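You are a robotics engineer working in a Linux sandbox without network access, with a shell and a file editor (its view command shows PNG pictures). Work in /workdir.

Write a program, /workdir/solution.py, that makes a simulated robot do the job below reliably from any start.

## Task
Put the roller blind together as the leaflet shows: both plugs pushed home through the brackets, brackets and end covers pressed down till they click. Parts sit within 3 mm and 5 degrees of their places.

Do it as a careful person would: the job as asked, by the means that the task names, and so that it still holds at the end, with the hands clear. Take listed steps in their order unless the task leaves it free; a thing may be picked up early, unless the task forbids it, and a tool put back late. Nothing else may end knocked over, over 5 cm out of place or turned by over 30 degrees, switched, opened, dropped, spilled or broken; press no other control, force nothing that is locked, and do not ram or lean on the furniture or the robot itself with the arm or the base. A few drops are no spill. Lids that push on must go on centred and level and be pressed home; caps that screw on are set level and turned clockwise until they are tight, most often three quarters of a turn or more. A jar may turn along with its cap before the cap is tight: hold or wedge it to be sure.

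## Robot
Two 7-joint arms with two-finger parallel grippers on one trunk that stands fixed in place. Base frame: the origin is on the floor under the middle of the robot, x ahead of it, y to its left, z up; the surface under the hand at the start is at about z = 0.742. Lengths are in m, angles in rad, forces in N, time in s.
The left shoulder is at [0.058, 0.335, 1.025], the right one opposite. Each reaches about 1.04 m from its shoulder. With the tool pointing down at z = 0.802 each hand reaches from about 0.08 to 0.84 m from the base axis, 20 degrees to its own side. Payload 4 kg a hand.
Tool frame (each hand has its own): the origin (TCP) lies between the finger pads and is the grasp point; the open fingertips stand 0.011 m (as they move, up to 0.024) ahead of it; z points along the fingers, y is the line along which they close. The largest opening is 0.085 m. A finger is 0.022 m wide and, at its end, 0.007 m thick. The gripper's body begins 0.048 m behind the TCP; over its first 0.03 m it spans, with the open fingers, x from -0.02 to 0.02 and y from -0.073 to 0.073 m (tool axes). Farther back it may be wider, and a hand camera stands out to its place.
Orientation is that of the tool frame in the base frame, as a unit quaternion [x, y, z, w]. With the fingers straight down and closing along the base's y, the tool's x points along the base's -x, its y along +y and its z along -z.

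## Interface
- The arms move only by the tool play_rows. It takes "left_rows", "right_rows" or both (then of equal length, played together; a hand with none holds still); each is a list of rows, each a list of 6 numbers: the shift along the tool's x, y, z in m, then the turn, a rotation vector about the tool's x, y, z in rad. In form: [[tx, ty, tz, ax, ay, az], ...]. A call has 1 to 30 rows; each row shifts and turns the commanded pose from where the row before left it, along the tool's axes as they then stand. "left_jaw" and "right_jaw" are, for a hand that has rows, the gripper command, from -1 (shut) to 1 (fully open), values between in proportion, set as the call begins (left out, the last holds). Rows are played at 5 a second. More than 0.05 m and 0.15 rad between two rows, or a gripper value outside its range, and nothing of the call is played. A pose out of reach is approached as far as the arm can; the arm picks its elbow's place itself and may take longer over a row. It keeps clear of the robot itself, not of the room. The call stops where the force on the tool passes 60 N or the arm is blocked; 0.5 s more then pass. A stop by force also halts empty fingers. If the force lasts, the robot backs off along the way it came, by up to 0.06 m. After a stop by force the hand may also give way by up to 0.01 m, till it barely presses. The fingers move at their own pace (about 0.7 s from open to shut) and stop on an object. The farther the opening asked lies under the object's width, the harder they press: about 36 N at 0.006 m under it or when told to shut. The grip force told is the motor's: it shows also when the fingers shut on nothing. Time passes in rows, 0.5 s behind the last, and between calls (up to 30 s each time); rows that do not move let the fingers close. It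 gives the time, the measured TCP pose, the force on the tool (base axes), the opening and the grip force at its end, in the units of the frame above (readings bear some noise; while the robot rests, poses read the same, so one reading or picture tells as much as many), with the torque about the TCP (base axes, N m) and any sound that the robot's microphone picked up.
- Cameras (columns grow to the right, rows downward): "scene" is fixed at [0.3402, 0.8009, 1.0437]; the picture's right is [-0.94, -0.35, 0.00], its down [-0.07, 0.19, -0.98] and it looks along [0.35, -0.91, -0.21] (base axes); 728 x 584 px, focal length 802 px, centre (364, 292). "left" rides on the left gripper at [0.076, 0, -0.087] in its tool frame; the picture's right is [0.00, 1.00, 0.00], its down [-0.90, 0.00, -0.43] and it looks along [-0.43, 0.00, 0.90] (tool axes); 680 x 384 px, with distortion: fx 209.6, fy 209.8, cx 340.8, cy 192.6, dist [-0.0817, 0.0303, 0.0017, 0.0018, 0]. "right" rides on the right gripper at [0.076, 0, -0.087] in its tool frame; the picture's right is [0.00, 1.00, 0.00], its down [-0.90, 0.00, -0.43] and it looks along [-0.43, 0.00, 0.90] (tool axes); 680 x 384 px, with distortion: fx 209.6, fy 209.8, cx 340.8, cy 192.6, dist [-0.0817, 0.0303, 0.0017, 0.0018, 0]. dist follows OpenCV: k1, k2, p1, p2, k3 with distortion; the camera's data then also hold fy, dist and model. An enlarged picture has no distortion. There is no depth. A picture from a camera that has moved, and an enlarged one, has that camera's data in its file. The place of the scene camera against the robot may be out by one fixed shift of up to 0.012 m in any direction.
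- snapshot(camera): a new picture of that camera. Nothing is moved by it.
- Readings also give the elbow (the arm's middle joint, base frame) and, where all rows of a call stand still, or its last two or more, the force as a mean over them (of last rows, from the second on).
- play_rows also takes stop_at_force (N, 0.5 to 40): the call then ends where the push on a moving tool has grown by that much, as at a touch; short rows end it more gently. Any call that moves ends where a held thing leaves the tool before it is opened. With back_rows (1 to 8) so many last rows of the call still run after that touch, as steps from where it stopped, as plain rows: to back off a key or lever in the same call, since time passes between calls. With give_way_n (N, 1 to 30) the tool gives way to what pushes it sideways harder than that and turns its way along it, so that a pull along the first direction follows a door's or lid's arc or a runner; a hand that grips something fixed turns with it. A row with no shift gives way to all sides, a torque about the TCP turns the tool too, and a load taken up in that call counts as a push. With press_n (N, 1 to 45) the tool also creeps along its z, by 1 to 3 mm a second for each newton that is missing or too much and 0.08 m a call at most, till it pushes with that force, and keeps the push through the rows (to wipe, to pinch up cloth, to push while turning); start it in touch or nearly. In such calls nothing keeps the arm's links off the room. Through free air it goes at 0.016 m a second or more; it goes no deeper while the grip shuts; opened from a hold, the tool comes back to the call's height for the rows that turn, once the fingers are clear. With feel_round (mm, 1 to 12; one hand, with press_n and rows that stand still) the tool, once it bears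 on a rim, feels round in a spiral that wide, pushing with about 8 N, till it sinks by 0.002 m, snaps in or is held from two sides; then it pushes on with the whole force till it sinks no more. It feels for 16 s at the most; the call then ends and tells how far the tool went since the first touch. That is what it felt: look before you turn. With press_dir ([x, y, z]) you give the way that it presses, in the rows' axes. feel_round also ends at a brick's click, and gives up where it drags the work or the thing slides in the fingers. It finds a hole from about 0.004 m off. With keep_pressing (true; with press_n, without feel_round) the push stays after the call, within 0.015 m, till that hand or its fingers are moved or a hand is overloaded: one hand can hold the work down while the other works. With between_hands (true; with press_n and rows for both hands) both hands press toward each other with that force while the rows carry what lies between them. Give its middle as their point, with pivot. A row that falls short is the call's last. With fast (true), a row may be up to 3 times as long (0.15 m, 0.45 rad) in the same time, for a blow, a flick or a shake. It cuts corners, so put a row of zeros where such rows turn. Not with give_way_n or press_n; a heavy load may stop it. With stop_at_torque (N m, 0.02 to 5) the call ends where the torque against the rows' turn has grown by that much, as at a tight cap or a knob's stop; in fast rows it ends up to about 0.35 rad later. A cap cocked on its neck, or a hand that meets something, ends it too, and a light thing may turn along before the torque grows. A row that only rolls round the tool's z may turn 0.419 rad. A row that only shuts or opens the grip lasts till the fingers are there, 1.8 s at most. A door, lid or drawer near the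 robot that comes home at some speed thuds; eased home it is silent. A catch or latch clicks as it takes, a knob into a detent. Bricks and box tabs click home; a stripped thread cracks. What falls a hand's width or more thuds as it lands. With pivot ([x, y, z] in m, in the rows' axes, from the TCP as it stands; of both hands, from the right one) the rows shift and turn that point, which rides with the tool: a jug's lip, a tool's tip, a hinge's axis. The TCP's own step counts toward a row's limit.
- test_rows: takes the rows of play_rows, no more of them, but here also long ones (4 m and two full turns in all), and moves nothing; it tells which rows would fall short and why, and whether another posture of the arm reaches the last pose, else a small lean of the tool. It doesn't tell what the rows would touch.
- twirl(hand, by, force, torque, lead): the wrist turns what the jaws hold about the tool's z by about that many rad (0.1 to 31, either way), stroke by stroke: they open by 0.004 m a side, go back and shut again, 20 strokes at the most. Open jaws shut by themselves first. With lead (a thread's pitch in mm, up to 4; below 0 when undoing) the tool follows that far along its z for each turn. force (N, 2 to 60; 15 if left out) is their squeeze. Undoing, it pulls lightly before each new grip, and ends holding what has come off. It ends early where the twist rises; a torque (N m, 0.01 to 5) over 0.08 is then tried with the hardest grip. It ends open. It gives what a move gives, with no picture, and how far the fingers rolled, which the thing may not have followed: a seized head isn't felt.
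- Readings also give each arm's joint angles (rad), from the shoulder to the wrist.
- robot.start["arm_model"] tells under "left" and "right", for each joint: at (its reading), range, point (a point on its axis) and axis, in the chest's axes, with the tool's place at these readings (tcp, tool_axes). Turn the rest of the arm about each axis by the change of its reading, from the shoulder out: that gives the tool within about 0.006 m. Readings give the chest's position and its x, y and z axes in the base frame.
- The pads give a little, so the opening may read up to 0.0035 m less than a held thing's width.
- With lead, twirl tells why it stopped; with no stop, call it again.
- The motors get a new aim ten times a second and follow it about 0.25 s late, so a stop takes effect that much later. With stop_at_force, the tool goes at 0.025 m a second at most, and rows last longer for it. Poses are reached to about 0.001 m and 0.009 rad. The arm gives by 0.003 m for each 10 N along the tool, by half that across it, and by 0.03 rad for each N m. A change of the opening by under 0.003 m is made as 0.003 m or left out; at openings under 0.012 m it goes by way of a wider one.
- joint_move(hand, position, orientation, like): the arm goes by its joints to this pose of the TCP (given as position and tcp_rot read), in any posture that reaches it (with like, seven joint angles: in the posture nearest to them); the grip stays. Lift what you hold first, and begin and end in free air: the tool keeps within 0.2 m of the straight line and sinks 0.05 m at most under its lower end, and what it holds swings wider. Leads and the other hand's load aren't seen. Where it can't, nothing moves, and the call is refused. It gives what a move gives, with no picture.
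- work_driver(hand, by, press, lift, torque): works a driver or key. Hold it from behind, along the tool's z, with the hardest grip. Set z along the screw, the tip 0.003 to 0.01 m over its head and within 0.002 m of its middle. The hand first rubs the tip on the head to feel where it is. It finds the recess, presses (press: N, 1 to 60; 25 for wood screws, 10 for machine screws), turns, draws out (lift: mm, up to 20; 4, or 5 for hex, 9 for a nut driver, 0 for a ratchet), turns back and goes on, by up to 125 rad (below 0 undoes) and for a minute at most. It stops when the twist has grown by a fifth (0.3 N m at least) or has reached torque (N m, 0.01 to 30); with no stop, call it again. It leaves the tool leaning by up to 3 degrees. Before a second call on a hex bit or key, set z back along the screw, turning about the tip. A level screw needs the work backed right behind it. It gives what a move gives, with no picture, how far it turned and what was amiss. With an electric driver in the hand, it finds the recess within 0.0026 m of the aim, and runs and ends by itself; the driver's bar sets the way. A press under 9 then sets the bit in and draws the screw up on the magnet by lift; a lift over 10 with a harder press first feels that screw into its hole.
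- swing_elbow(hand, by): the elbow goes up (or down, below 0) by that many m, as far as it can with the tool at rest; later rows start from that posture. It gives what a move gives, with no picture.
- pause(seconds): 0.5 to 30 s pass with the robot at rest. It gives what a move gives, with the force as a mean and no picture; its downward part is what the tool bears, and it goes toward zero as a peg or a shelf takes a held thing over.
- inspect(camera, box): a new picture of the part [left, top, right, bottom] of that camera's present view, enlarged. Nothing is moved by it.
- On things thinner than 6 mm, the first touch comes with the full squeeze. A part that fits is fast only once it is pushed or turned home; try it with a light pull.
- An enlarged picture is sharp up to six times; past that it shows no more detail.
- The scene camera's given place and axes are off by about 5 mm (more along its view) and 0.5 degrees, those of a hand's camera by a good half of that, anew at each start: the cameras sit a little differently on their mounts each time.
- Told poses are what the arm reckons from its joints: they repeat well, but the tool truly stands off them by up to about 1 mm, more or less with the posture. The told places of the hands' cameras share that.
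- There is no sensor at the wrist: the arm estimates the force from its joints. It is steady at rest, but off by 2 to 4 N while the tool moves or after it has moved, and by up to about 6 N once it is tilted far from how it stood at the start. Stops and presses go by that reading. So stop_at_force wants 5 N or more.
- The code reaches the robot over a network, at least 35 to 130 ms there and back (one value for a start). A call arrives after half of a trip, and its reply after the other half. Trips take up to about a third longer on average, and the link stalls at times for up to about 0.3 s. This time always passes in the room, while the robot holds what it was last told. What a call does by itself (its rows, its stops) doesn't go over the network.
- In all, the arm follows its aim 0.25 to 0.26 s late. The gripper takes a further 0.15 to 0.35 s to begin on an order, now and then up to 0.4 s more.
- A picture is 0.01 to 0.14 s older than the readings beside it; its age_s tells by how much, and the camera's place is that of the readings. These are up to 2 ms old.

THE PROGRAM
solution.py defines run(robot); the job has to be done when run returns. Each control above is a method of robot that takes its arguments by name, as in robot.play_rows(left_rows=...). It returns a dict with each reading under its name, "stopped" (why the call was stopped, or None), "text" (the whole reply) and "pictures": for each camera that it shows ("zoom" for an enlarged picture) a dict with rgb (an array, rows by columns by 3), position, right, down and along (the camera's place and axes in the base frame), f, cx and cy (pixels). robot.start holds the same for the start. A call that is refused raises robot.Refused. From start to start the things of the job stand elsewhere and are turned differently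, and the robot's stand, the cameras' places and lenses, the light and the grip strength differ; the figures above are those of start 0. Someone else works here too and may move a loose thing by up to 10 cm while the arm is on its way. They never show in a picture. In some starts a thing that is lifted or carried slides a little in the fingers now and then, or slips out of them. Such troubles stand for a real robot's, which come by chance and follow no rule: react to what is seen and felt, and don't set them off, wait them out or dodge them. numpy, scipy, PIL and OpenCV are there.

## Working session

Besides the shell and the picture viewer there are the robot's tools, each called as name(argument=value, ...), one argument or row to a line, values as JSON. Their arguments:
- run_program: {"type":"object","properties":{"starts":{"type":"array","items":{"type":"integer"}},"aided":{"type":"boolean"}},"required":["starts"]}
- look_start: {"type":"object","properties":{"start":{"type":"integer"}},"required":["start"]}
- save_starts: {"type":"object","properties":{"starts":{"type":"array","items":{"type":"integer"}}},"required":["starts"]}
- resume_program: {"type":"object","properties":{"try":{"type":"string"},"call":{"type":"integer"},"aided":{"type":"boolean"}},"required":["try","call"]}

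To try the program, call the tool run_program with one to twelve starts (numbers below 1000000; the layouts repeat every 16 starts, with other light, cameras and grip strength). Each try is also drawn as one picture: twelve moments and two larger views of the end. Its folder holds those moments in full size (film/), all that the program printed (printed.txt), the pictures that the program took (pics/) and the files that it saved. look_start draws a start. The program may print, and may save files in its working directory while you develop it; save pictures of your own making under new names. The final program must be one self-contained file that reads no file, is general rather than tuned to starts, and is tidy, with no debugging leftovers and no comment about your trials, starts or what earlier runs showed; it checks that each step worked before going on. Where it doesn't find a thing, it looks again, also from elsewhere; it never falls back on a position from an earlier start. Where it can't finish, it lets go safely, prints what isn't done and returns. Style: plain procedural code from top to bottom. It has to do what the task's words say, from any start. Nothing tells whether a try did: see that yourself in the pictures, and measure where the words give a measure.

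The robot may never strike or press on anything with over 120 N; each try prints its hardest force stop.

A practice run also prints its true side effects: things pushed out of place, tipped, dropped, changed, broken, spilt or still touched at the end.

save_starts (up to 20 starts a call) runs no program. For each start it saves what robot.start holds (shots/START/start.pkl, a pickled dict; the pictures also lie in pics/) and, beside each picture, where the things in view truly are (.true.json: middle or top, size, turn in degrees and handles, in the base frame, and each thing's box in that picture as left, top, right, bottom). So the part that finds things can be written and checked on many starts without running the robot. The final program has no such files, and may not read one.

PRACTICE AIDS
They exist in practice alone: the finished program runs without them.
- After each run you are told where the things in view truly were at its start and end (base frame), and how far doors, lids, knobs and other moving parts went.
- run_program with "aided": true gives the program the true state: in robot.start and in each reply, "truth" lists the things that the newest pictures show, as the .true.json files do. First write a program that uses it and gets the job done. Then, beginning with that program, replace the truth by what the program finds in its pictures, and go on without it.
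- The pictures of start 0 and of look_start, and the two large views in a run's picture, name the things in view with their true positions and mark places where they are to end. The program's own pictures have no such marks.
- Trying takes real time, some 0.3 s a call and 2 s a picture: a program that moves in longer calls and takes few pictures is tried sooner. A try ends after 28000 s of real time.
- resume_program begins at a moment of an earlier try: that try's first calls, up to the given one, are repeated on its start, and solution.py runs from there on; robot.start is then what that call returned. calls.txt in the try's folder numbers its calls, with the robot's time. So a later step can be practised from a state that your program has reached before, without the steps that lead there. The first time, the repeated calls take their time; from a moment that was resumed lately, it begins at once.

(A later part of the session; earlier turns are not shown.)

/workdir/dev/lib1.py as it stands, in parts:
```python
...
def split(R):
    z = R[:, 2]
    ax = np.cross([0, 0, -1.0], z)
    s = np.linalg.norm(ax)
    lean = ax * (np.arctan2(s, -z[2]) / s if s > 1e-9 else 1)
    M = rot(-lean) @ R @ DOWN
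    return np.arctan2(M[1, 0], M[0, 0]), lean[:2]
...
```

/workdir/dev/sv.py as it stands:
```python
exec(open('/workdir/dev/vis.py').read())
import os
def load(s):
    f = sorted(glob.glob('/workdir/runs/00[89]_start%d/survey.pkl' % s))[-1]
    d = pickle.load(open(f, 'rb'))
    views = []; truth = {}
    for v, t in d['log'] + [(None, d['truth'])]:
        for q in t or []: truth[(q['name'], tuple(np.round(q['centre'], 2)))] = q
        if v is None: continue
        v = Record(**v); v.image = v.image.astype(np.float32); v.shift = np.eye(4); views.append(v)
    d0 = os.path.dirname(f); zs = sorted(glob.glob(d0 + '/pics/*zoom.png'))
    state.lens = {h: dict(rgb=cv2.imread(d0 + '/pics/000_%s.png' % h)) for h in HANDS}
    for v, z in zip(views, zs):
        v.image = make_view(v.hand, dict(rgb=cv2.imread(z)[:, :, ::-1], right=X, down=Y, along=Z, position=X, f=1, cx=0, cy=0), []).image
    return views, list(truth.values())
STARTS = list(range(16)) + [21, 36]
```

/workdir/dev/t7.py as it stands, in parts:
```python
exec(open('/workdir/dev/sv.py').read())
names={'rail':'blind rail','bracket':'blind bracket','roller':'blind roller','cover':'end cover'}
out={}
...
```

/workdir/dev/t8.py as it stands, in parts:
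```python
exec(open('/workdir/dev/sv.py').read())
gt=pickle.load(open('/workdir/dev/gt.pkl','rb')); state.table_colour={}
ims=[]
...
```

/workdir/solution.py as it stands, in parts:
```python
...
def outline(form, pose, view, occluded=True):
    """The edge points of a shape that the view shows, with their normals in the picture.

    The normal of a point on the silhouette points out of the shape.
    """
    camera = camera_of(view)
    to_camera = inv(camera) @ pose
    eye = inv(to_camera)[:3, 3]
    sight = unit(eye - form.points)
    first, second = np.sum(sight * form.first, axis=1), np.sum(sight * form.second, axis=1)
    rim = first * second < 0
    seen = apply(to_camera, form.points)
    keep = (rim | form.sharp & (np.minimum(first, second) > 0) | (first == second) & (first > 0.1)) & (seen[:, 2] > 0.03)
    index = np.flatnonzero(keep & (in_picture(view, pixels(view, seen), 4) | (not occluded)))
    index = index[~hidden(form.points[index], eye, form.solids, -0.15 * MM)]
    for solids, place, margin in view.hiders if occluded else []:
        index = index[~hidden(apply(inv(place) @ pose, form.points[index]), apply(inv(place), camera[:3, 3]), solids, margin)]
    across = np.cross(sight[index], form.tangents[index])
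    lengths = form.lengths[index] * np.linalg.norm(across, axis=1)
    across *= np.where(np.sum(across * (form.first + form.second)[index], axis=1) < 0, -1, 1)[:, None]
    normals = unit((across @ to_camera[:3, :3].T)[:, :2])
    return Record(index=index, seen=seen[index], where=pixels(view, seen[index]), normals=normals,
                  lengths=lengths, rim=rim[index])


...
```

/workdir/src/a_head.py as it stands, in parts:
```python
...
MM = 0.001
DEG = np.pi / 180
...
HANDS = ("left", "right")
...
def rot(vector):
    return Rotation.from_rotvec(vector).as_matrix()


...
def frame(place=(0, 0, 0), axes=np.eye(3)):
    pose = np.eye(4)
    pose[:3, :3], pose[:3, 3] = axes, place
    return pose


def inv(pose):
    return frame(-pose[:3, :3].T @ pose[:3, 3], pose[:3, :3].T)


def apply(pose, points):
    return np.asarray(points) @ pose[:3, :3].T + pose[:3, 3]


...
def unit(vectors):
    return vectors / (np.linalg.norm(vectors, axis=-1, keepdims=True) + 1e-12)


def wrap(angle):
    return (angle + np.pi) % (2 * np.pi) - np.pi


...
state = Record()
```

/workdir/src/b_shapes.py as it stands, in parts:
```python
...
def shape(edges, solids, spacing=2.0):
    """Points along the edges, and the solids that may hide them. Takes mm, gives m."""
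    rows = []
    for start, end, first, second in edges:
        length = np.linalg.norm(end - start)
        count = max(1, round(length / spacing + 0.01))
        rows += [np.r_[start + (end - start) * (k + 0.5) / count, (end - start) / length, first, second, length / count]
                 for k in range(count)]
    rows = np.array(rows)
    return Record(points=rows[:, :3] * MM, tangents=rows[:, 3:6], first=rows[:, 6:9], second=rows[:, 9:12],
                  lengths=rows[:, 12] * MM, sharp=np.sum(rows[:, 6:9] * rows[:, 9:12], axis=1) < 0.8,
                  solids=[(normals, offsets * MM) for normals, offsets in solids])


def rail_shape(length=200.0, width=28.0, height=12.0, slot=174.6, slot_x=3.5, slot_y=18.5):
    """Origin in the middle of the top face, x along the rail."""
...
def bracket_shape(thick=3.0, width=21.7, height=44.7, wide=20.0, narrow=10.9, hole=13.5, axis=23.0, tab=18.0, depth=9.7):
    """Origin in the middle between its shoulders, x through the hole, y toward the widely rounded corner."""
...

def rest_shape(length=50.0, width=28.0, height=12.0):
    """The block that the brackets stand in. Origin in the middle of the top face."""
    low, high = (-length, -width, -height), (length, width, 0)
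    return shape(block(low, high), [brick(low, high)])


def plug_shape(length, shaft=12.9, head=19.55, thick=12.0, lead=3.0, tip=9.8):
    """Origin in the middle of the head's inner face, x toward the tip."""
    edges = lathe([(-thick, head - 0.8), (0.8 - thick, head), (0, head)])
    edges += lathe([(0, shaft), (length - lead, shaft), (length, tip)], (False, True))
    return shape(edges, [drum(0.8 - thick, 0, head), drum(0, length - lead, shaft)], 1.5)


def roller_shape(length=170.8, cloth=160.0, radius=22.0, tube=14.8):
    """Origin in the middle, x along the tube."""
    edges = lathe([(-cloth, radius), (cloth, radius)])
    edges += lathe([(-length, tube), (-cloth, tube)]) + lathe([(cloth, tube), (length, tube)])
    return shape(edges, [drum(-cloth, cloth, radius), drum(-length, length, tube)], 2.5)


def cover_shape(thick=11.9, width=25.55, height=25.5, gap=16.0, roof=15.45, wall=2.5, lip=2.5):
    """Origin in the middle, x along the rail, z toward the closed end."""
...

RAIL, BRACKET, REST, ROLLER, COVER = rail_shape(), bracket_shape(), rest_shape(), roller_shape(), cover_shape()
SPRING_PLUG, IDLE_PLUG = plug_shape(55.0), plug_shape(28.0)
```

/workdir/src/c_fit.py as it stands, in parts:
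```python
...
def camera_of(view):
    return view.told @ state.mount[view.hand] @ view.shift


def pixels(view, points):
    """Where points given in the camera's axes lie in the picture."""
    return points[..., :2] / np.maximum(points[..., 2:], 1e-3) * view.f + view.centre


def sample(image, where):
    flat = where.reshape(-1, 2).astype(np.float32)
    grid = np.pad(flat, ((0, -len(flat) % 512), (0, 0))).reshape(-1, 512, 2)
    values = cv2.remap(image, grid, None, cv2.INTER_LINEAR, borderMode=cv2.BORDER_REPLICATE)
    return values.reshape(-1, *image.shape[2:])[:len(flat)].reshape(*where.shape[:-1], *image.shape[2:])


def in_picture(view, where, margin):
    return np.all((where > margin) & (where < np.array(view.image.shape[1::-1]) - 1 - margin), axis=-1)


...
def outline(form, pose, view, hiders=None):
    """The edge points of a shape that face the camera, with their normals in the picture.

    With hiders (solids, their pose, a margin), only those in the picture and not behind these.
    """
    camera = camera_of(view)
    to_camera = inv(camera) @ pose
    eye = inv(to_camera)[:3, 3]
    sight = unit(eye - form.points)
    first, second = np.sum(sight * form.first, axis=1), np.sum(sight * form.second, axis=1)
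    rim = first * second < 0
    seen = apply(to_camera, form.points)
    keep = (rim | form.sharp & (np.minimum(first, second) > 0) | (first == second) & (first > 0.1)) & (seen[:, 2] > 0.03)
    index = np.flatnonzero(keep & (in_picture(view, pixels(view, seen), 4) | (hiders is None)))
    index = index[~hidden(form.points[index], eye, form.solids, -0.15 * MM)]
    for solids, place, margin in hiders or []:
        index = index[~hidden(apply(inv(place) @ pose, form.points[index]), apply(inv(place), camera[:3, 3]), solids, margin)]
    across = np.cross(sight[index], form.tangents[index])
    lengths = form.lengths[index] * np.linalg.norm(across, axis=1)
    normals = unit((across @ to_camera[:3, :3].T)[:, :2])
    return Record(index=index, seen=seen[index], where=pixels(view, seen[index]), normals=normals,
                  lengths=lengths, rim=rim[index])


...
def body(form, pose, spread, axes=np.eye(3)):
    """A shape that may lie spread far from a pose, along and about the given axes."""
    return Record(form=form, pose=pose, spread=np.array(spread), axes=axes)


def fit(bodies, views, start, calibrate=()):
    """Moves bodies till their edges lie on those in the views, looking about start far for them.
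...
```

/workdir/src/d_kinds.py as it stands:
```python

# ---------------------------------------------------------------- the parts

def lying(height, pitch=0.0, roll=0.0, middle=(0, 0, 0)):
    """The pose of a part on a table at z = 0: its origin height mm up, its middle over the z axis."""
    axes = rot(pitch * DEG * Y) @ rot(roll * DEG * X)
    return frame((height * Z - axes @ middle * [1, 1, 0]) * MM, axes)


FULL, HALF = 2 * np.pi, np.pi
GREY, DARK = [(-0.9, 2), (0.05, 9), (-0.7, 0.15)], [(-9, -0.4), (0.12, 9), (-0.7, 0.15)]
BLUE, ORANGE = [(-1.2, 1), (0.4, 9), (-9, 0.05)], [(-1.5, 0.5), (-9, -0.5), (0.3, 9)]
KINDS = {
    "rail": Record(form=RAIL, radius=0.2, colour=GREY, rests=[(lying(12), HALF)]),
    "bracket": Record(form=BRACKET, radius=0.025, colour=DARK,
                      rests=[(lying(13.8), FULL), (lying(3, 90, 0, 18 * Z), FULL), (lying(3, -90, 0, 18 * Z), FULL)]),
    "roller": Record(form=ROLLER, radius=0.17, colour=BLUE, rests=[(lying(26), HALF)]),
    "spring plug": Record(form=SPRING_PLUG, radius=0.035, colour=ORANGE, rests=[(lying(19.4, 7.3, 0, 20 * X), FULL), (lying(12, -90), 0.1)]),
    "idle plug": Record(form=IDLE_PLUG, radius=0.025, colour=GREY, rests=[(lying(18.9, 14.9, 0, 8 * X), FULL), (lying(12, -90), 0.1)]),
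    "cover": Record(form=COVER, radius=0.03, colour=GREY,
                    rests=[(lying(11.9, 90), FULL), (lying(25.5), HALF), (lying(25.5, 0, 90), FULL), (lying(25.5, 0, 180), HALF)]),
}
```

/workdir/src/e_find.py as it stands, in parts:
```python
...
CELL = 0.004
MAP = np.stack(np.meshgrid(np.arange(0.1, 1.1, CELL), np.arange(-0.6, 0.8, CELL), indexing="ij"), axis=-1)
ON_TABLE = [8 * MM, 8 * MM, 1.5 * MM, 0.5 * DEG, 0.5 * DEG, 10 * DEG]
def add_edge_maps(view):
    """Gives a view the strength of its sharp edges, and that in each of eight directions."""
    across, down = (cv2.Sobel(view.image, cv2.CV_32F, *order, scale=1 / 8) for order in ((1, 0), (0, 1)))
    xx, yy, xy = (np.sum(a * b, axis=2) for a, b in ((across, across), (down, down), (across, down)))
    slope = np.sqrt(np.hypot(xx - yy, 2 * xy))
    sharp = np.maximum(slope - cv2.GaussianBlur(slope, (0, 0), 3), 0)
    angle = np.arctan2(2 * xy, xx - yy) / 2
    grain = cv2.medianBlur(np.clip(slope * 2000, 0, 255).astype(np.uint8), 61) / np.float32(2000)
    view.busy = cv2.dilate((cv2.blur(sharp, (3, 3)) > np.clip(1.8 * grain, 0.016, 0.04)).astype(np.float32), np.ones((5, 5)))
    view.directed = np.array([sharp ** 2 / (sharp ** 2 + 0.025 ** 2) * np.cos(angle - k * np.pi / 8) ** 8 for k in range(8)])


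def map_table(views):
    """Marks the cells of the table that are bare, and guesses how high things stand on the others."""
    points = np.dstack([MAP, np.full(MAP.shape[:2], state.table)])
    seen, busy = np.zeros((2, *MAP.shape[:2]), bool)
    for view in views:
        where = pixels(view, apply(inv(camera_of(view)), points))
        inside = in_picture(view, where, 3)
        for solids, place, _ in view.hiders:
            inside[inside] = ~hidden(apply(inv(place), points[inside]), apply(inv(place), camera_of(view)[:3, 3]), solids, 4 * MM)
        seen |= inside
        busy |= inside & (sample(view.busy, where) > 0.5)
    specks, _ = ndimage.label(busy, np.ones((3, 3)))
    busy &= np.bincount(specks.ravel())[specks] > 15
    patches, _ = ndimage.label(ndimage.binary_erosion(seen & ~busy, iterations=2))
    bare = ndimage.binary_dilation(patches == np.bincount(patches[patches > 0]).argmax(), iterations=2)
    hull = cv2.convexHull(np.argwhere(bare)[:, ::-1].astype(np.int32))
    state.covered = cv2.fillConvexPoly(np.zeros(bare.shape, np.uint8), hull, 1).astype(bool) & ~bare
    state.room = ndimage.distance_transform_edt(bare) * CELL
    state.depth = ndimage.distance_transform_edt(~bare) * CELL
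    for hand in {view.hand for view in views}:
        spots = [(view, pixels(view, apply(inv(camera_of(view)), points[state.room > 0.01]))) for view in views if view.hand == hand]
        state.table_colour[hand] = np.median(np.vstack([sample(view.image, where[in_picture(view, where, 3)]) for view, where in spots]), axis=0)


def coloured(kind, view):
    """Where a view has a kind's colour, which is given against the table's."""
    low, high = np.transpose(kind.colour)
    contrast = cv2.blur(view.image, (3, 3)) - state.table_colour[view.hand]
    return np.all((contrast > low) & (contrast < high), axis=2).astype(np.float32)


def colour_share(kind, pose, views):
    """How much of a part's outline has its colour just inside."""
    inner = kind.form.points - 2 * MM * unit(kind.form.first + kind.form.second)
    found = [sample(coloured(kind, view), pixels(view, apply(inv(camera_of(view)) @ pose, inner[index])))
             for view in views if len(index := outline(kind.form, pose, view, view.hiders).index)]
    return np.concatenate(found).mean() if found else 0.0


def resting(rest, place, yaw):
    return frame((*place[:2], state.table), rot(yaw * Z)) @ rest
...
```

View /workdir/dev/m.png

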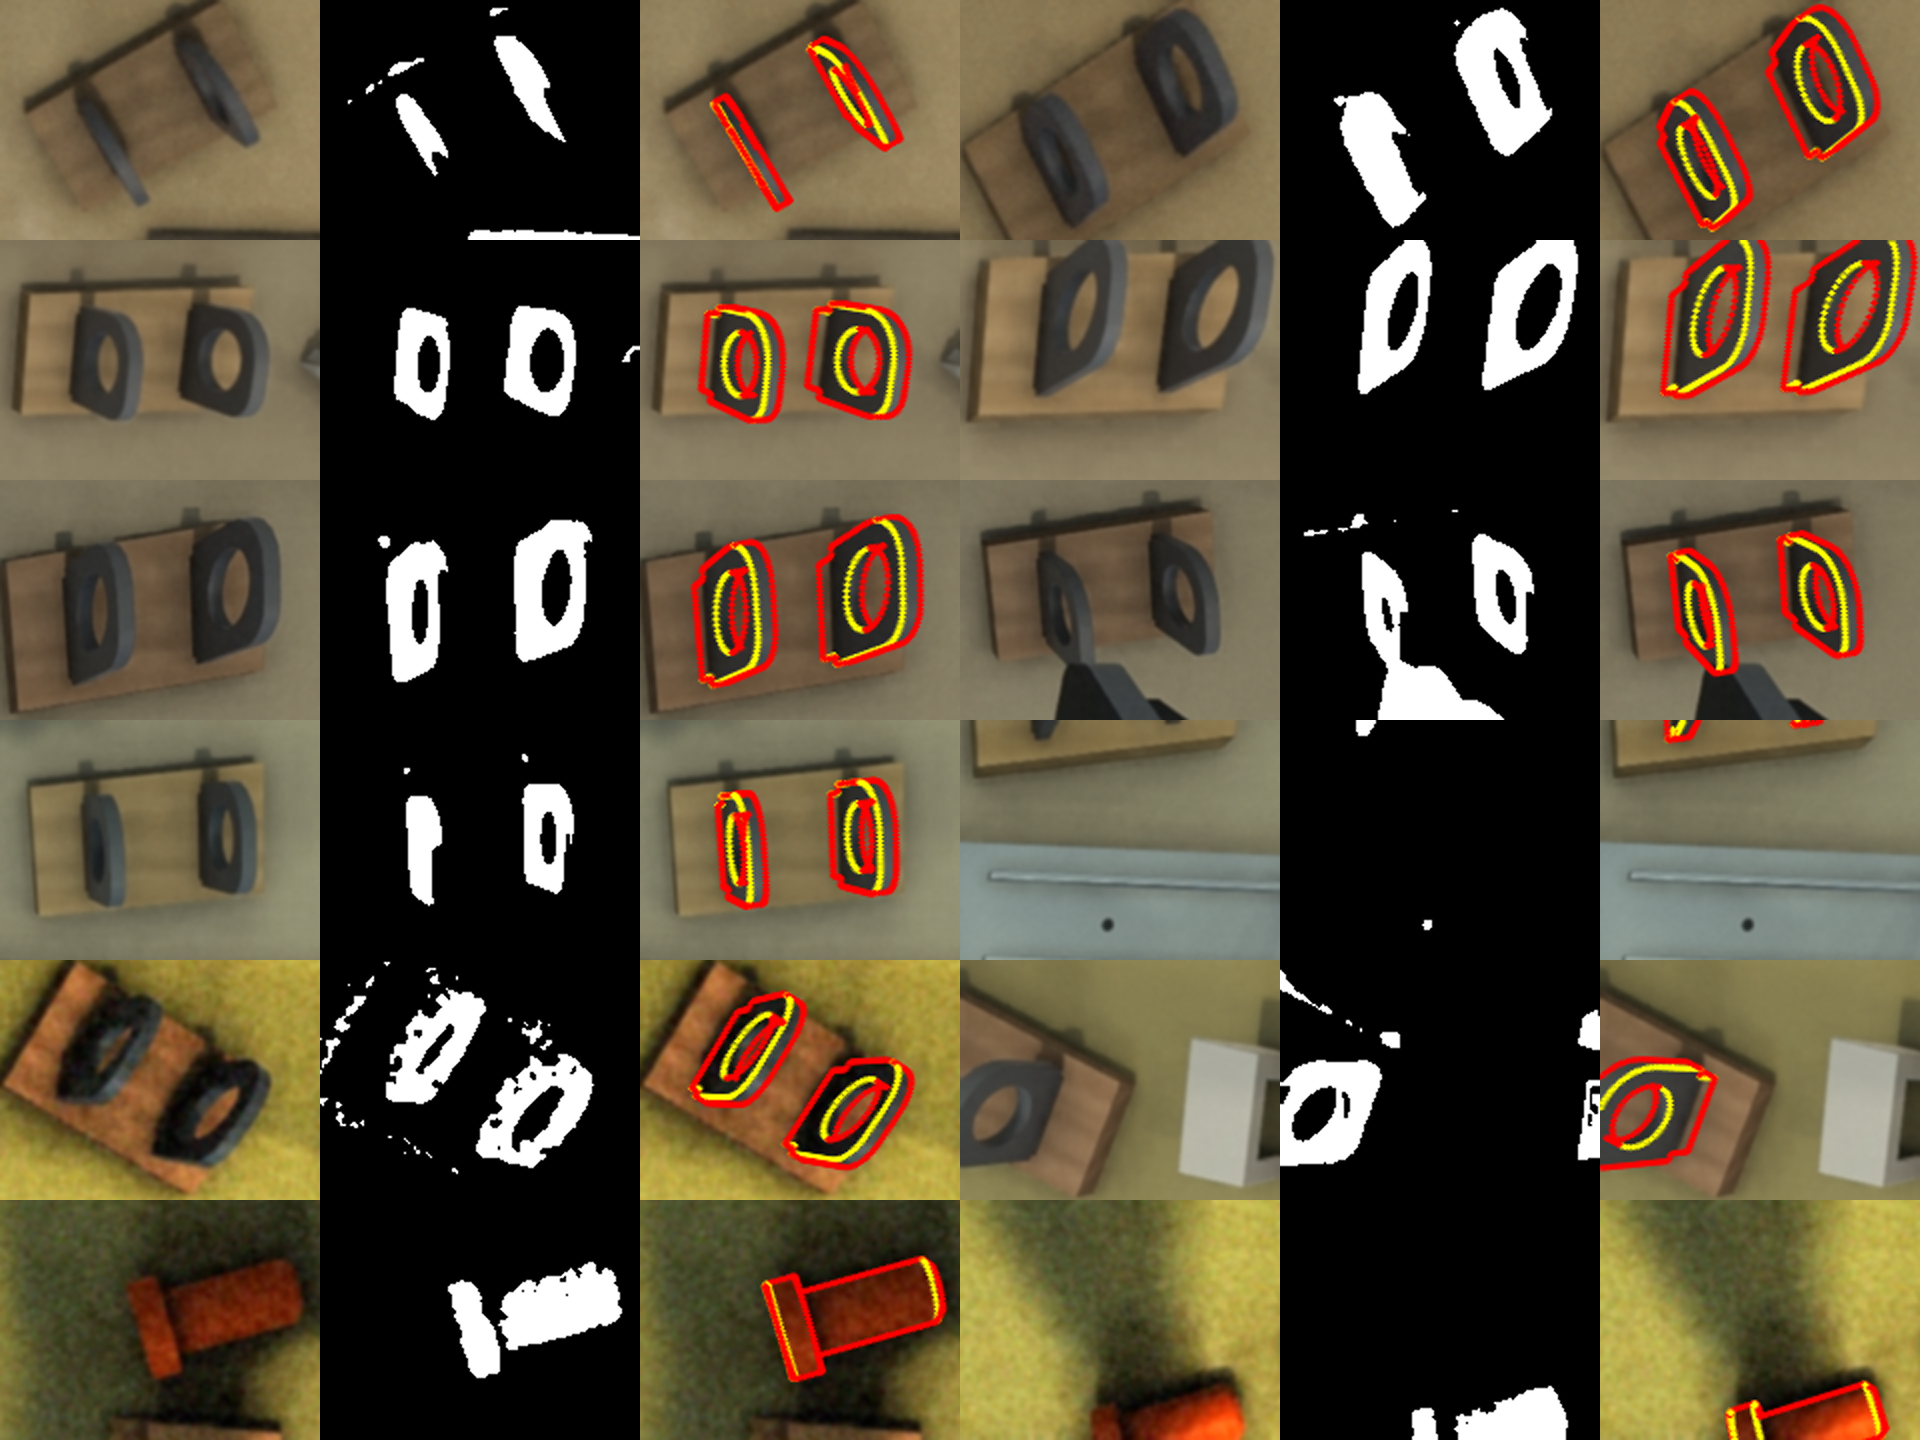

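```bash
cd /workdir; python3 - <<'EOF'
s=open('src/b_shapes.py').read()
s=s.replace('''def rest_shape(''','''def XXrest_shape(''')
i=s.index('def XXrest_shape'); j=s.index('def plug_shape')
s=s[:i]+s[j:]
s=s.replace('''    return Record(points=rows[:, :3] * MM, tangents=rows[:, 3:6], first=rows[:, 6:9], second=rows[:, 9:12],
                  lengths=rows[:, 12] * MM, sharp=np.sum(rows[:, 6:9] * rows[:, 9:12], axis=1) < 0.8,
                  solids=[(normals, offsets * MM) for normals, offsets in solids])
''','''    return packed(np.array(rows) * ([MM] * 3 + [1] * 9 + [MM]), [(normals, offsets * MM) for normals, offsets in solids])


def packed(rows, solids):
    return Record(rows=rows, points=rows[:, :3], tangents=rows[:, 3:6], first=rows[:, 6:9], second=rows[:, 9:12],
                  lengths=rows[:, 12], sharp=np.sum(rows[:, 6:9] * rows[:, 9:12], axis=1) < 0.8, solids=solids)


def joined(pieces):
    """One shape out of shapes at poses."""
    rows = [np.c_[apply(pose, form.points), form.rows[:, 3:12] @ np.kron(np.eye(3), pose[:3, :3].T), form.lengths] for form, pose in pieces]
    return packed(np.vstack(rows), [(normals @ pose[:3, :3].T, offsets + normals @ pose[:3, :3].T @ pose[:3, 3])
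                                    for form, pose in pieces for normals, offsets in form.solids])
''').replace("    rows = np.array(rows)\n","")
i=s.index('\nRAIL, BRACKET, REST')
s=s[:i].rstrip()+'''


RAIL, BRACKET, ROLLER, COVER = rail_shape(), bracket_shape(), roller_shape(), cover_shape()
SPRING_PLUG, IDLE_PLUG = plug_shape(55.0), plug_shape(28.0)
SUNK_BRACKET = packed(BRACKET.rows[BRACKET.points[:, 2] > 0.1 * MM], BRACKET.solids)
'''
open('src/b_shapes.py','w').write(s)

s=open('src/c_fit.py').read()
s=s.replace('''    normals = unit((across @''','''    across *= np.where(np.sum(across * (form.first + form.second)[index], axis=1) < 0, -1, 1)[:, None]
    normals = unit((across @''').replace("with their normals in the picture.","with their outward normals in the picture.")
open('src/c_fit.py','w').write(s)

open('src/d_kinds.py','w').write('''

# ---------------------------------------------------------------- the parts

FULL, HALF = 2 * np.pi, np.pi
GREY, DARK = [(-0.9, 2), (0.05, 9), (-0.7, 0.15)], [(-9, -0.3), (0.12, 9), (-0.7, 0.15)]
BLUE, ORANGE = [(-1.2, 1), (0.4, 9), (-9, 0.05)], [(-2, 0.5), (-9, -0.3), (0.3, 9)]


def rest(form, height, pitch=0.0, roll=0.0, turn=FULL, middle=(0, 0, 0)):
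    """A way to rest on the table: the origin height mm up, the middle over the z axis. It looks the same after turn."""
    axes = rot(pitch * DEG * Y) @ rot(roll * DEG * X)
    return Record(form=form, pose=frame((height * Z - axes @ middle * [1, 1, 0]) * MM, axes), turn=turn)


KINDS = {
    "rail": Record(radius=0.2, colour=GREY, rests=[rest(RAIL, 12, turn=HALF)]),
    "bracket": Record(radius=0.025, colour=DARK,
                      rests=[rest(SUNK_BRACKET, 13.8), rest(BRACKET, 3, 90, middle=18 * Z), rest(BRACKET, 3, -90, middle=18 * Z)]),
    "roller": Record(radius=0.17, colour=BLUE, rests=[rest(ROLLER, 26, turn=HALF)]),
    "spring plug": Record(radius=0.035, colour=ORANGE,
                          rests=[rest(SPRING_PLUG, 19.4, 7.3, middle=20 * X), rest(SPRING_PLUG, 12, -90, turn=0.1)]),
    "idle plug": Record(radius=0.025, colour=GREY,
                        rests=[rest(IDLE_PLUG, 18.9, 14.9, middle=8 * X), rest(IDLE_PLUG, 12, -90, turn=0.1)]),
    "cover": Record(radius=0.03, colour=GREY,
                    rests=[rest(COVER, 11.9, 90), rest(COVER, 25.5, turn=HALF), rest(COVER, 25.5, 0, 90), rest(COVER, 25.5, 0, 180, HALF)]),
}
''')

s=open('src/e_find.py').read()
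s=s.replace("    state.covered = cv2.fillConvexPoly(np.zeros(bare.shape, np.uint8), hull, 1).astype(bool) & ~bare\n","    state.top = cv2.dilate(cv2.fillConvexPoly(np.zeros(bare.shape, np.uint8), hull, 1), np.ones((25, 25))) > 0\n")
i=s.index('def colour_share')
s=s[:i]+'''def colour_contrast(kind, item, views):
    """How much more of a kind's colour there is just inside a body's silhouette than outside it."""
    found = [np.zeros(3)]
    for view in views:
        edge = outline(item.form, item.pose, view, view.hiders)
        if edge.rim.any():
            step = edge.normals * view.f * MM / edge.seen[:, 2:]
            inside, outside = sample(coloured(kind, view), np.array([edge.where - 2 * step, edge.where + 4 * step]))
            found.append((inside - 0.7 * outside)[edge.rim])
    return np.concatenate(found).mean()


def resting(way, place, yaw):
    return frame((*place[:2], state.table), rot(yaw * Z)) @ way.pose


def spaced(weights, count):
    """So many indices, each standing for the same sum of weights."""
    sums = np.cumsum(weights)
    return np.searchsorted(sums, (np.arange(count) + 0.5) / count * sums[-1])


def candidates(kind, way, views, count):
    """The poses of a resting part whose outlines best meet the edges and the colours in the views."""
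    every = 1 if kind.radius < 0.1 else 3
    places = MAP[::every, ::every][state.top[::every, ::every]]
    middles = np.c_[places, np.full(len(places), state.table + apply(way.pose, way.form.points)[:, 2].mean())]
    masks = [cv2.morphologyEx(coloured(kind, view), cv2.MORPH_OPEN, np.ones((3, 3))) for view in views]
    spots = [pixels(view, apply(inv(camera_of(view)), middles)) for view in views]
    likely = np.any([in_picture(view, where, 0) & (sample(cv2.blur(mask, (41, 41)), where) > 0.08)
                     for view, where, mask in zip(views, spots, masks)], axis=0)
    yaws = np.linspace(0, way.turn, int(np.ceil(way.turn * kind.radius / (1.4 * every * CELL))), endpoint=False)
    sums = np.zeros((4, len(yaws), len(places)))
    tiles = np.unique(np.floor(places / 0.2), axis=0, return_inverse=True)[1].ravel()
    for view, where, mask in zip(views, spots, masks):
        to_camera = inv(camera_of(view))
        slack = np.ones((int(every * CELL * view.f / 0.7) * 2 + 1,) * 2)
        planes = [cv2.dilate(plane, slack) for plane in (*view.directed, mask)] + [cv2.erode(mask, slack), np.ones_like(mask)]
        planes = np.pad([cv2.blur(plane, (3, 3)) for plane in planes], ((0, 0), (1, 1), (1, 1)))
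        near = likely & in_picture(view, where, -0.7 * kind.radius * view.f / 0.35)
        for tile in np.unique(tiles[near]):
            members = np.flatnonzero(near & (tiles == tile))
            middle = places[members].mean(axis=0)
            offsets = ((places[members] - middle) @ to_camera[:3, :2].T).astype(np.float32)
            for k, yaw in enumerate(yaws):
                edge = outline(way.form, resting(way, middle, yaw), view)
                weights = edge.lengths * (1 + (every > 1) * 4 * np.abs(way.form.tangents[edge.index, 1]))
                lines, rim = spaced(weights * np.where(edge.rim, 1, 0.4), 40), spaced(weights * edge.rim, 20)
                outward = np.c_[edge.normals[rim], np.zeros(20)] * MM
                points = np.r_[edge.seen[lines], edge.seen[rim] - 2 * outward, edge.seen[rim] + 6 * outward, edge.seen[rim]]
                plane = np.r_[np.round(np.arctan2(*edge.normals[lines].T[::-1]) * 8 / np.pi).astype(int) % 8, np.repeat([8, 9, 10], 20)]
                spot = pixels(view, points[:, None].astype(np.float32) + offsets) + 1.5
                column, row = np.moveaxis(np.clip(spot, 0, np.array(planes.shape[:0:-1]) - 1).astype(int), 2, 0)
                sums[:, k, members] += [part.mean(axis=0) for part in np.split(planes[plane[:, None], row, column], [40, 60, 80])]
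    edges, inside, outside = sums[:3] / (sums[3] + 0.15)
    scores, poses = edges * (inside - 0.7 * outside), []
    for _ in range(count):
        k, j = np.unravel_index(scores.argmax(), scores.shape)
        poses.append((resting(way, places[j], yaws[k]), scores[k, j]))
        turned = np.abs(wrap((yaws - yaws[k]) * FULL / way.turn)) * way.turn / FULL
        scores[np.ix_(turned < 0.5, np.linalg.norm(places - places[j], axis=1) < 0.015 * every)] = 0
    return poses
'''
open('src/e_find.py','w').write(s)
EOF
cat > dev/t6.py <<'EOF'
exec(open('/workdir/dev/sv.py').read())
import time
gt=pickle.load(open('/workdir/dev/gt.pkl','rb'))
names={'rail':'blind rail','bracket':'blind bracket','roller':'blind roller','cover':'end cover'}
state.table_colour={}
def report(name,res,P,k):
    f=res[0][0].form; mid=(f.points.max(0)+f.points.min(0))/2
    rows=[]
    for b,sc in res: b.cc=colour_contrast(k,b,views)
    for b,sc in sorted(res,key=lambda r:-r[0].share*r[0].cc):
        c=apply(b.pose,mid)
        if any(np.linalg.norm(c-r[0])<.025 for r in rows): continue
        rows.append((c,b.share,b.cc,sc,np.linalg.norm(P-c,axis=1).min()<.013))
    n=2 if name in('bracket','cover') else 1
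    good=[r for r in rows if r[4]]; bad=[r for r in rows if not r[4]]
    return '%s %s|%s'%(name[:4]+('' if len(good)==n else ' MISSING'),','.join('%.0f*%.0f'%(100*r[1],100*r[2]) for r in good),','.join('%.0f*%.0f'%(100*r[1],100*r[2]) for r in bad[:1]))
for s in map(int,sys.argv[1:]):
    views,truth=load(s); state.mount = {h: np.eye(4) for h in HANDS}
    T=[t for t in truth if t['name']=='blind rail'][0]
    state.table=0.742; t0=time.time()
    for v in views: add_edge_maps(v)
    map_table(views)
    k=KINDS['rail']
    c=candidates(k,k.rests[0],views,4)
    res=[(fit([body(RAIL,p,[.02,.02,.015,.001,.001,.1])],views,12*MM),sc) for p,sc in c]
    line=[report('rail',res,np.array([T['centre']]),k)]
    state.mount=gt[s]['mount']; state.table=gt[s]['table']
    for v in views: v.shift=np.eye(4)
    map_table(views)
    for name,k in list(KINDS.items())[1:]:
      res=[]
      for way in k.rests[:2 if name=='cover' else 1]:
        for v in views: v.shift=np.eye(4)
        c=candidates(k,way,views,10 if name in('bracket','cover') else 5)
        res+=[(fit([body(way.form,p,np.array(ON_TABLE)*[1,1,2,1,1,1])],views,(4 if k.radius<.1 else 10)*MM),sc) for p,sc in c]
      line.append(report(name,res,np.array([t['centre'] for t in truth if t['name']==names.get(name,name)]),k))
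    print(s,'%.0fs'%(time.time()-t0),'  '.join(line),flush=True)
EOF
(python3 dev/t6.py 0 1 2 3 4 5 6 7 21 > /tmp/a.txt 2>&1 & python3 dev/t6.py 8 9 10 11 12 13 14 15 36 > /tmp/b.txt 2>&1; wait); cat /tmp/a.txt /tmp/b.txt
```

```text
0 50s rail 77*70|41*13  brac MISSING 83*65|81*57  roll 91*86|83*19  spri 76*92|38*63  idle 84*72|34*61  cove 90*91,89*71|52*56
1 46s rail 79*57|59*49  brac 78*85,66*77|51*68  roll 90*86|50*64  spri 77*95|52*46  idle 81*74|46*42  cove 94*82,89*56|75*58
2 50s rail 76*34|60*53  brac 76*75,80*60|75*35  roll 91*64|69*74  spri 74*92|44*46  idle 81*67|51*54  cove 87*92,90*68|57*59
3 45s rail 71*58|49*52  brac 77*76,80*72|52*49  roll 92*92|75*76  spri 66*95|44*50  idle 82*59|50*58  cove 85*85,88*76|43*53
4 49s rail 75*82|58*67  brac 81*71,80*69|44*78  roll 94*87|60*57  spri 79*91|39*45  idle 81*80|45*51  cove 88*93,91*64|65*72
5 47s rail 70*83|53*72  brac 82*78,78*74|61*90  roll 92*63|61*45  spri 81*94|43*52  idle 80*73|50*50  cove 91*93,83*84|73*67
6 45s rail 77*81|47*43  brac 80*96,80*88|65*59  roll 92*63|54*49  spri 72*90|41*47  idle 80*45|45*35  cove 74*79,86*58|39*46
7 47s rail 76*78|60*69  brac 77*94,77*93|64*47  roll 90*86|64*73  spri 74*95|39*48  idle 77*57|43*62  cove 84*83,90*60|63*69
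21 36s rail 75*49|63*41  brac MISSING 73*86|73*53  roll 83*66|54*48  spri MISSING |44*57  idle 79*61|54*31  cove 89*83,78*75|75*62
8 51s rail 74*63|59*53  brac MISSING 79*66|77*91  roll 91*65|51*41  spri 64*95|47*35  idle 80*65|55*79  cove 93*74,88*68|58*58
9 39s rail 67*84|45*45  brac 68*77,63*65|45*48  roll 92*87|69*75  spri 74*92|54*56  idle 76*47|65*54  cove 89*79,92*48|54*50
10 42s rail 86*59|57*43  brac 77*93,75*79|65*80  roll 90*90|79*72  spri 81*92|40*40  idle 85*86|58*64  cove 88*88,87*83|59*64
11 49s rail 71*89|56*80  brac MISSING 84*84|89*81  roll 90*88|42*28  spri 89*98|49*61  idle 80*75|45*42  cove 87*79,83*69|61*61
12 42s rail 71*66|49*17  brac 72*83,78*77|57*66  roll 91*89|65*61  spri 60*93|44*39  idle 83*70|52*47  cove 95*93,93*70|51*60
13 43s rail 74*84|55*30  brac 80*80,78*75|81*59  roll 91*51|44*59  spri 78*94|36*61  idle 77*77|50*40  cove 89*73,80*70|48*68
14 43s rail 73*61|50*54  brac 70*73,73*69|43*65  roll 91*88|77*59  spri 71*97|46*44  idle 81*80|55*50  cove 92*89,83*97|63*48
15 57s rail 81*84|64*81  brac 76*71,66*72|64*68  roll 91*83|35*33  spri 79*98|43*38  idle 74*66|56*67  cove 92*90,92*74|62*38
36 48s rail 74*79|57*66  brac 80*67,72*67|68*68  roll 94*88|50*42  spri 76*92|47*37  idle 83*82|61*60  cove 88*94,89*68|66*73
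```

```bash
cd /workdir; python3 - <<'EOF'
s=open('src/e_find.py').read()
s=s.replace('''def candidates(kind, way, views, count):
    """The poses of a resting part whose outlines best meet the edges and the colours in the views."""
''','''def lone_patches(mask, view, radius):
    """The patches of a mask that are about as large as a part, and not cut by the picture's border."""
    _, labels, sizes, _ = cv2.connectedComponentsWithStats(mask.astype(np.uint8))
    extent = sizes[:, 2:4].max(axis=1) / view.f * (camera_of(view)[2, 3] - state.table)
    whole = (sizes[:, :2] > 0).all(axis=1) & (sizes[:, :2] + sizes[:, 2:4] < mask.shape[::-1]).all(axis=1)
    return (whole & (extent > 0.8 * radius) & (extent < 5 * radius))[labels].astype(np.float32)


def candidates(kind, way, views, count, lone):
    """The poses of a resting part whose outlines best meet the edges and the colours in the views.

    With lone, only places where the part's colour stands by itself are tried.
    """
''')
s=s.replace('''    likely = np.any([in_picture(view, where, 0) & (sample(cv2.blur(mask, (41, 41)), where) > 0.08)
                     for view, where, mask in zip(views, spots, masks)], axis=0)
''','''    patches = [lone_patches(mask, view, kind.radius) for view, mask in zip(views, masks)] if lone else masks
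    likely = np.any([in_picture(view, where, 0) & (sample(cv2.blur(patch, (41, 41)), where) > 0.08)
                     for view, where, patch in zip(views, spots, patches)], axis=0)
''')
open('src/e_find.py','w').write(s)
s=open('dev/t6.py').read()
s=s.replace("views,4)","views,4,False)").replace("else 5)","else 5,k.radius<.1)")
s=s.replace("'%.0f*%.0f'%(100*r[1],100*r[2]) for r in bad[:1]","'%.0f*%.0f%s'%(100*r[1],100*r[2],r[0][:2] if name=='bracket' else '') for r in bad[:1]")
open('dev/t6.py','w').write(s)
EOF
export OMP_NUM_THREADS=1 OPENBLAS_NUM_THREADS=1; (python3 dev/t6.py 0 1 2 3 4 5 6 7 21 > /tmp/a.txt 2>&1 & python3 dev/t6.py 8 9 10 11 12 13 14 15 36 > /tmp/b.txt 2>&1; wait); cat /tmp/a.txt /tmp/b.txt
```

```text
0 22s rail 77*70|41*13  brac 83*63,82*60|59*65[ 0.75 -0.14]  roll 91*86|83*19  spri 76*92|47*46  idle 84*73|38*48  cove 90*91,89*70|50*47
1 21s rail 79*57|59*49  brac 78*86,66*77|40*40[ 0.78 -0.08]  roll 90*86|50*64  spri 77*95|52*46  idle MISSING |45*50  cove MISSING 94*86|37*39
2 24s rail 76*34|60*53  brac 76*75,80*60|73*60[ 0.33 -0.28]  roll 91*64|69*74  spri 74*92|44*46  idle MISSING |52*34  cove 87*92,90*68|70*33
3 21s rail 71*58|49*52  brac 77*76,80*72|44*44[ 0.55 -0.27]  roll 92*92|75*76  spri 66*95|44*50  idle MISSING |38*46  cove 85*83,88*70|34*44
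4 21s rail 75*82|58*67  brac 81*71,80*70|44*78[0.75 0.07]  roll 94*87|60*57  spri 79*91|39*45  idle MISSING |36*41  cove 88*82,91*58|35*28
5 22s rail 70*83|53*72  brac 78*75,72*68|44*36[ 0.23 -0.27]  roll 92*63|61*45  spri 81*94|43*52  idle 80*73|49*38  cove 91*84,83*79|71*68
6 17s rail 77*81|47*43  brac 80*96,80*88|41*64[ 0.74 -0.17]  roll 92*63|54*49  spri 72*90|41*47  idle MISSING |37*35  cove MISSING |39*28
7 21s rail 76*78|60*69  brac 77*82,77*73|44*41[ 0.23 -0.26]  roll 90*86|64*73  spri 74*95|40*42  idle 77*57|47*53  cove 84*83,90*62|46*57
21 20s rail 75*49|63*41  brac MISSING 73*86|51*49[ 0.52 -0.29]  roll 83*66|54*48  spri MISSING |43*26  idle 79*61|49*36  cove 89*83,78*75|53*28
8 24s rail 74*63|59*53  brac MISSING 48*64|67*40[0.71 0.22]  roll 91*65|51*41  spri 64*95|47*35  idle MISSING |40*39  cove 93*77,88*68|42*47
9 20s rail 67*84|45*45  brac 68*77,63*65|45*48[ 0.78 -0.11]  roll 92*87|69*75  spri 74*93|37*36  idle MISSING |38*46  cove MISSING |47*44
10 24s rail 86*59|57*43  brac 77*93,75*79|65*72[0.74 0.38]  roll 90*90|79*72  spri 81*92|40*40  idle 85*86|40*47  cove 88*88,87*83|43*46
11 23s rail 71*89|56*80  brac 84*84,77*70|66*63[ 0.7  -0.11]  roll 90*88|42*28  spri 89*98|32*34  idle 80*75|46*44  cove MISSING 87*79|73*47
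12 17s rail 71*66|49*17  brac 72*84,78*77|54*67[ 0.66 -0.34]  roll 91*89|65*61  spri 60*93|30*35  idle MISSING |44*55  cove MISSING 95*88|35*39
13 20s rail 74*84|55*30  brac 80*80,78*77|38*38[ 0.61 -0.36]  roll 91*51|44*59  spri 78*94|36*61  idle 77*78|51*49  cove 89*60,80*64|36*36
14 20s rail 73*61|50*54  brac 70*74,73*69|51*60[ 0.36 -0.07]  roll 91*88|77*59  spri 71*97|46*44  idle 81*80|55*51  cove 92*89,83*97|31*34
15 24s rail 81*84|64*81  brac 76*71,66*72|60*50[0.33 0.41]  roll 91*83|35*33  spri 79*98|43*38  idle 74*66|46*39  cove 92*89,92*76|44*39
36 22s rail 74*79|57*66  brac 80*66,72*67|67*37[0.75 0.05]  roll 94*88|50*42  spri 76*92|46*50  idle 83*82|48*38  cove 88*94,89*70|46*50
```

```bash
cd /workdir; python3 - <<'EOF'
s=open('src/e_find.py').read()
i=s.index('def lone_patches'); j=s.index('    every = 1 if')
s=s[:i]+'''def candidates(kind, way, views, region, count):
    """The poses of a part at rest in a region whose outlines best meet the edges and the colours in the views."""
'''+s[j:]
s=s.replace("[state.top[::every, ::every]]","[region[::every, ::every]]")
s=s.replace('''    patches = [lone_patches(mask, view, kind.radius) for view, mask in zip(views, masks)] if lone else masks
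''','').replace('''(sample(cv2.blur(patch, (41, 41)), where) > 0.08)
                     for view, where, patch in zip(views, spots, patches)]''','''(sample(cv2.blur(mask, (41, 41)), where) > 0.08)
                     for view, where, mask in zip(views, spots, masks)]''')
s=s.replace('''    sums = np.zeros((4''','''    form = packed(way.form.rows[::1 + len(way.form.rows) // 1000 * 2], way.form.solids)
    sums = np.zeros((4''').replace("edge = outline(way.form, resting(way, middle, yaw), view)","edge = outline(form, resting(way, middle, yaw), view)")
s=s.replace('''                weights = edge.lengths * (1 + (every > 1) * 4 * np.abs(way.form.tangents[edge.index, 1]))
''','''                direction = np.round(np.arctan2(edge.normals[:, 1], edge.normals[:, 0]) * 8 / np.pi).astype(int) % 8
                weights = edge.lengths / np.sqrt(ndimage.uniform_filter1d(np.bincount(direction, edge.lengths, 8), 3, mode="wrap")[direction] + 1e-6)
''').replace("np.r_[np.round(np.arctan2(*edge.normals[lines].T[::-1]) * 8 / np.pi).astype(int) % 8, np.repeat","np.r_[direction[lines], np.repeat")
s=s.replace('''    state.top = cv2.dilate(cv2.fillConvexPoly(np.zeros(bare.shape, np.uint8), hull, 1), np.ones((25, 25))) > 0
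''','''    top = cv2.fillConvexPoly(np.zeros(bare.shape, np.uint8), hull, 1)
    state.taken = (cv2.dilate(top, np.ones((25, 25))) > 0) & ndimage.binary_dilation(~bare, iterations=3)
    state.islands = ndimage.binary_fill_holes(ndimage.binary_dilation(bare, iterations=1)) & state.taken & ndimage.binary_erosion(top, iterations=3)
''')
open('src/e_find.py','w').write(s)
s=open('dev/t6.py').read()
s=s.replace("views,4,False)","views,state.taken,4)").replace("c=candidates(k,way,views,10 if name in('bracket','cover') else 5,k.radius<.1)","c=candidates(k,way,views,region if k.radius<.1 else state.taken,10 if name in('bracket','cover') else 5)")
s=s.replace("    for name,k in list(KINDS.items())[1:]:","""    rail=gt[s]['poses']['rail'][0][0]; q=np.abs(apply(inv(rail),np.dstack([MAP,MAP[...,0]*0+state.table])))
    region=state.islands&~((q[...,0]<.21)&(q[...,1]<.042))
    for name,k in list(KINDS.items())[1:]:""")
open('dev/t6.py','w').write(s)
EOF
export OMP_NUM_THREADS=1 OPENBLAS_NUM_THREADS=1; (python3 dev/t6.py 0 1 2 3 4 5 6 7 21 > /tmp/a.txt 2>&1 & python3 dev/t6.py 8 9 10 11 12 13 14 15 36 > /tmp/b.txt 2>&1; wait); cat /tmp/a.txt /tmp/b.txt
```

```text
0 29s rail 77*82|57*77  brac 83*65,82*60|59*28[0.53 0.06]  roll 91*86|59*49  spri 76*92|47*46  idle 84*74|34*45  cove 90*87,89*70|56*52
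1 27s rail 79*55|62*56  brac 78*85,66*77|50*54[ 0.51 -0.33]  roll 90*88|68*72  spri 77*95|40*23  idle 81*73|46*43  cove 94*87,89*56|61*63
2 27s rail 76*78|55*61  brac 76*75,80*60|73*60[ 0.33 -0.28]  roll 91*86|69*74  spri 74*92|43*40  idle 81*66|53*44  cove 87*92,90*68|70*36
3 22s rail 71*58|49*53  brac 80*72,77*75|52*49[0.54 0.11]  roll 92*86|72*73  spri MISSING |31*39  idle 82*59|48*42  cove 85*85,88*74|53*45
4 25s rail 75*82|60*70  brac 81*72,80*69|72*71[ 0.82 -0.09]  roll 94*87|60*57  spri 79*91|  idle MISSING |37*40  cove 88*94,91*62|31*33
5 23s rail 70*84|52*74  brac 82*79,78*74|61*90[ 0.51 -0.3 ]  roll 92*62|65*48  spri 81*93|  idle 80*73|42*34  cove 91*93,83*84|42*48
6 21s rail 77*74|54*66  brac 80*96,80*88|64*44[0.5 0.1]  roll 92*59|65*44  spri 72*94|  idle 80*45|45*35  cove 74*79,86*58|38*40
7 20s rail 76*83|60*75  brac 77*91,77*91|51*60[ 0.49 -0.29]  roll 90*88|64*75  spri 74*95|  idle MISSING |45*61  cove 84*83,90*60|48*47
21 15s rail 75*51|67*46  brac MISSING |44*48[ 0.51 -0.35]  roll 86*63|62*58  spri MISSING |45*45  idle 79*61|46*47  cove MISSING |41*39
8 27s rail 74*67|60*53  brac 79*66,65*67|78*93[0.35 0.23]  roll 91*75|70*75  spri 64*94|  idle 80*62|41*50  cove 93*77,88*68|37*45
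9 22s rail 67*82|49*64  brac 68*78,65*68|55*42[ 0.48 -0.36]  roll 92*90|69*75  spri 74*92|  idle MISSING |39*44  cove 89*78,92*45|53*40
10 26s rail 86*46|63*68  brac 77*94,75*80|48*49[ 0.51 -0.17]  roll 90*90|67*71  spri 81*92|28*33  idle 85*80|33*53  cove 88*88,87*83|43*44
11 23s rail 71*91|61*80  brac MISSING 84*84|88*77[0.34 0.19]  roll 90*88|68*68  spri 89*98|  idle 80*75|46*44  cove 87*84,83*62|61*61
12 21s rail 71*96|59*86  brac 78*77,72*83|83*87[0.54 0.06]  roll 91*89|70*69  spri MISSING |52*33  idle 83*70|40*54  cove 95*93,93*70|56*55
13 23s rail 74*99|58*79  brac 80*78,78*75|66*70[0.53 0.  ]  roll 91*53|46*47  spri 78*94|  idle 77*77|40*51  cove 89*73,80*69|67*45
14 20s rail 73*61|61*61  brac 70*73,73*69|41*53[0.52 0.09]  roll 91*88|72*71  spri MISSING |34*41  idle 81*79|57*40  cove 92*89,83*97|45*45
15 28s rail 81*81|65*62  brac 76*71,66*72|59*55[0.48 0.06]  roll 91*62|72*56  spri 79*98|36*30  idle 74*63|36*57  cove 92*85,92*75|62*40
36 19s rail 74*62|60*53  brac 80*67,72*67|62*69[0.82 0.33]  roll 94*86|50*42  spri 76*92|37*24  idle MISSING |61*58  cove 88*94,89*68|52*39
```

```bash
cd /workdir; python3 - <<'EOF'
s=open('src/e_find.py').read()
i=s.index('def coloured'); j=s.index('def colour_contrast')
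s=s[:i]+'''def coloured(kind, view):
    """Where a view has a kind's colour. Colours count from the table's, blueness in steps from that to grey."""
    table = state.table_colour[view.hand]
    low, high = np.transpose(kind.colour)
    contrast = (cv2.blur(view.image, (3, 3)) - table) / [1, max(GREY_BLUENESS - table[1], 0.25), 1]
    return cv2.morphologyEx(np.all((contrast > low) & (contrast < high), axis=2).astype(np.float32), cv2.MORPH_OPEN, np.ones((3, 3)))


def lone_patches(mask, view, radius):
    """The patches of a mask that are about as large as a part."""
    _, labels, sizes, _ = cv2.connectedComponentsWithStats(mask.astype(np.uint8))
    extent = sizes[:, 2:4].max(axis=1) / view.f * (camera_of(view)[2, 3] - state.table)
    return mask * ((extent > 0.8 * radius) & (extent < 5 * radius))[labels]


'''+s[j:]
s=s.replace("views, region, count):\n","views, count, lone):\n").replace("in a region whose","whose").replace("[region[::every, ::every]]","[state.taken[::every, ::every]]")
s=s.replace("[cv2.morphologyEx(coloured(kind, view), cv2.MORPH_OPEN, np.ones((3, 3))) for view in views]","[coloured(kind, view) for view in views]")
s=s.replace('''    likely = np.any([in_picture(view, where, 0) & (sample(cv2.blur(mask, (41, 41)), where) > 0.08)
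                     for view, where, mask in zip(views, spots, masks)]''','''    patches = [lone_patches(mask, view, kind.radius) for view, mask in zip(views, masks)] if lone else masks
    likely = np.any([in_picture(view, where, 0) & (sample(cv2.blur(patch, (41, 41)), where) > 0.08)
                     for view, where, patch in zip(views, spots, patches)]''')
s=s.replace('''    state.islands = ndimage.binary_fill_holes(ndimage.binary_dilation(bare, iterations=1)) & state.taken & ndimage.binary_erosion(top, iterations=3)
''','')
s=s.replace("np.clip(1.8 * grain, 0.016, 0.04)","np.clip(1.8 * grain, 0.016, 0.04 if state.lens[view.hand]['rgb'].mean() > 30 else 0.08)")
open('src/e_find.py','w').write(s)
s=open('src/d_kinds.py').read()
s=s.replace('''GREY, DARK = [(-0.9, 2), (0.05, 9), (-0.7, 0.15)], [(-9, -0.3), (0.12, 9), (-0.7, 0.15)]
BLUE, ORANGE = [(-1.2, 1), (0.4, 9), (-9, 0.05)], [(-2, 0.5), (-9, -0.3), (0.3, 9)]''','''GREY_BLUENESS = -0.28
GREY, DARK = [(-0.9, 2), (0.4, 9), (-0.7, 0.15)], [(-9, -0.3), (0.5, 9), (-0.7, 0.15)]
BLUE, ORANGE = [(-1.2, 1), (0.9, 9), (-9, 0.05)], [(-2, 0.5), (-99, -0.3), (0.3, 9)]''')
open('src/d_kinds.py','w').write(s)
s=open('dev/t6.py').read()
s=s.replace("views,state.taken,4)","views,4,False)").replace("c=candidates(k,way,views,region if k.radius<.1 else state.taken,10 if name in('bracket','cover') else 5)","c=candidates(k,way,views,10 if name in('bracket','cover') else 5,k.radius<.1)")
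open('dev/t6.py','w').write(s)
EOF
export OMP_NUM_THREADS=1 OPENBLAS_NUM_THREADS=1; (python3 dev/t6.py 0 1 2 3 4 5 6 7 21 > /tmp/a.txt 2>&1 & python3 dev/t6.py 8 9 10 11 12 13 14 15 36 > /tmp/b.txt 2>&1; wait); cat /tmp/a.txt /tmp/b.txt
```

```text
Traceback (most recent call last):
  File "/workdir/dev/t6.py", line 31, in <module>
    region=state.islands&~((q[...,0]<.21)&(q[...,1]<.042))
           ^^^^^^^^^^^^^
AttributeError: 'types.SimpleNamespace' object has no attribute 'islands'
Traceback (most recent call last):
  File "/workdir/dev/t6.py", line 31, in <module>
    region=state.islands&~((q[...,0]<.21)&(q[...,1]<.042))
           ^^^^^^^^^^^^^
AttributeError: 'types.SimpleNamespace' object has no attribute 'islands'
```

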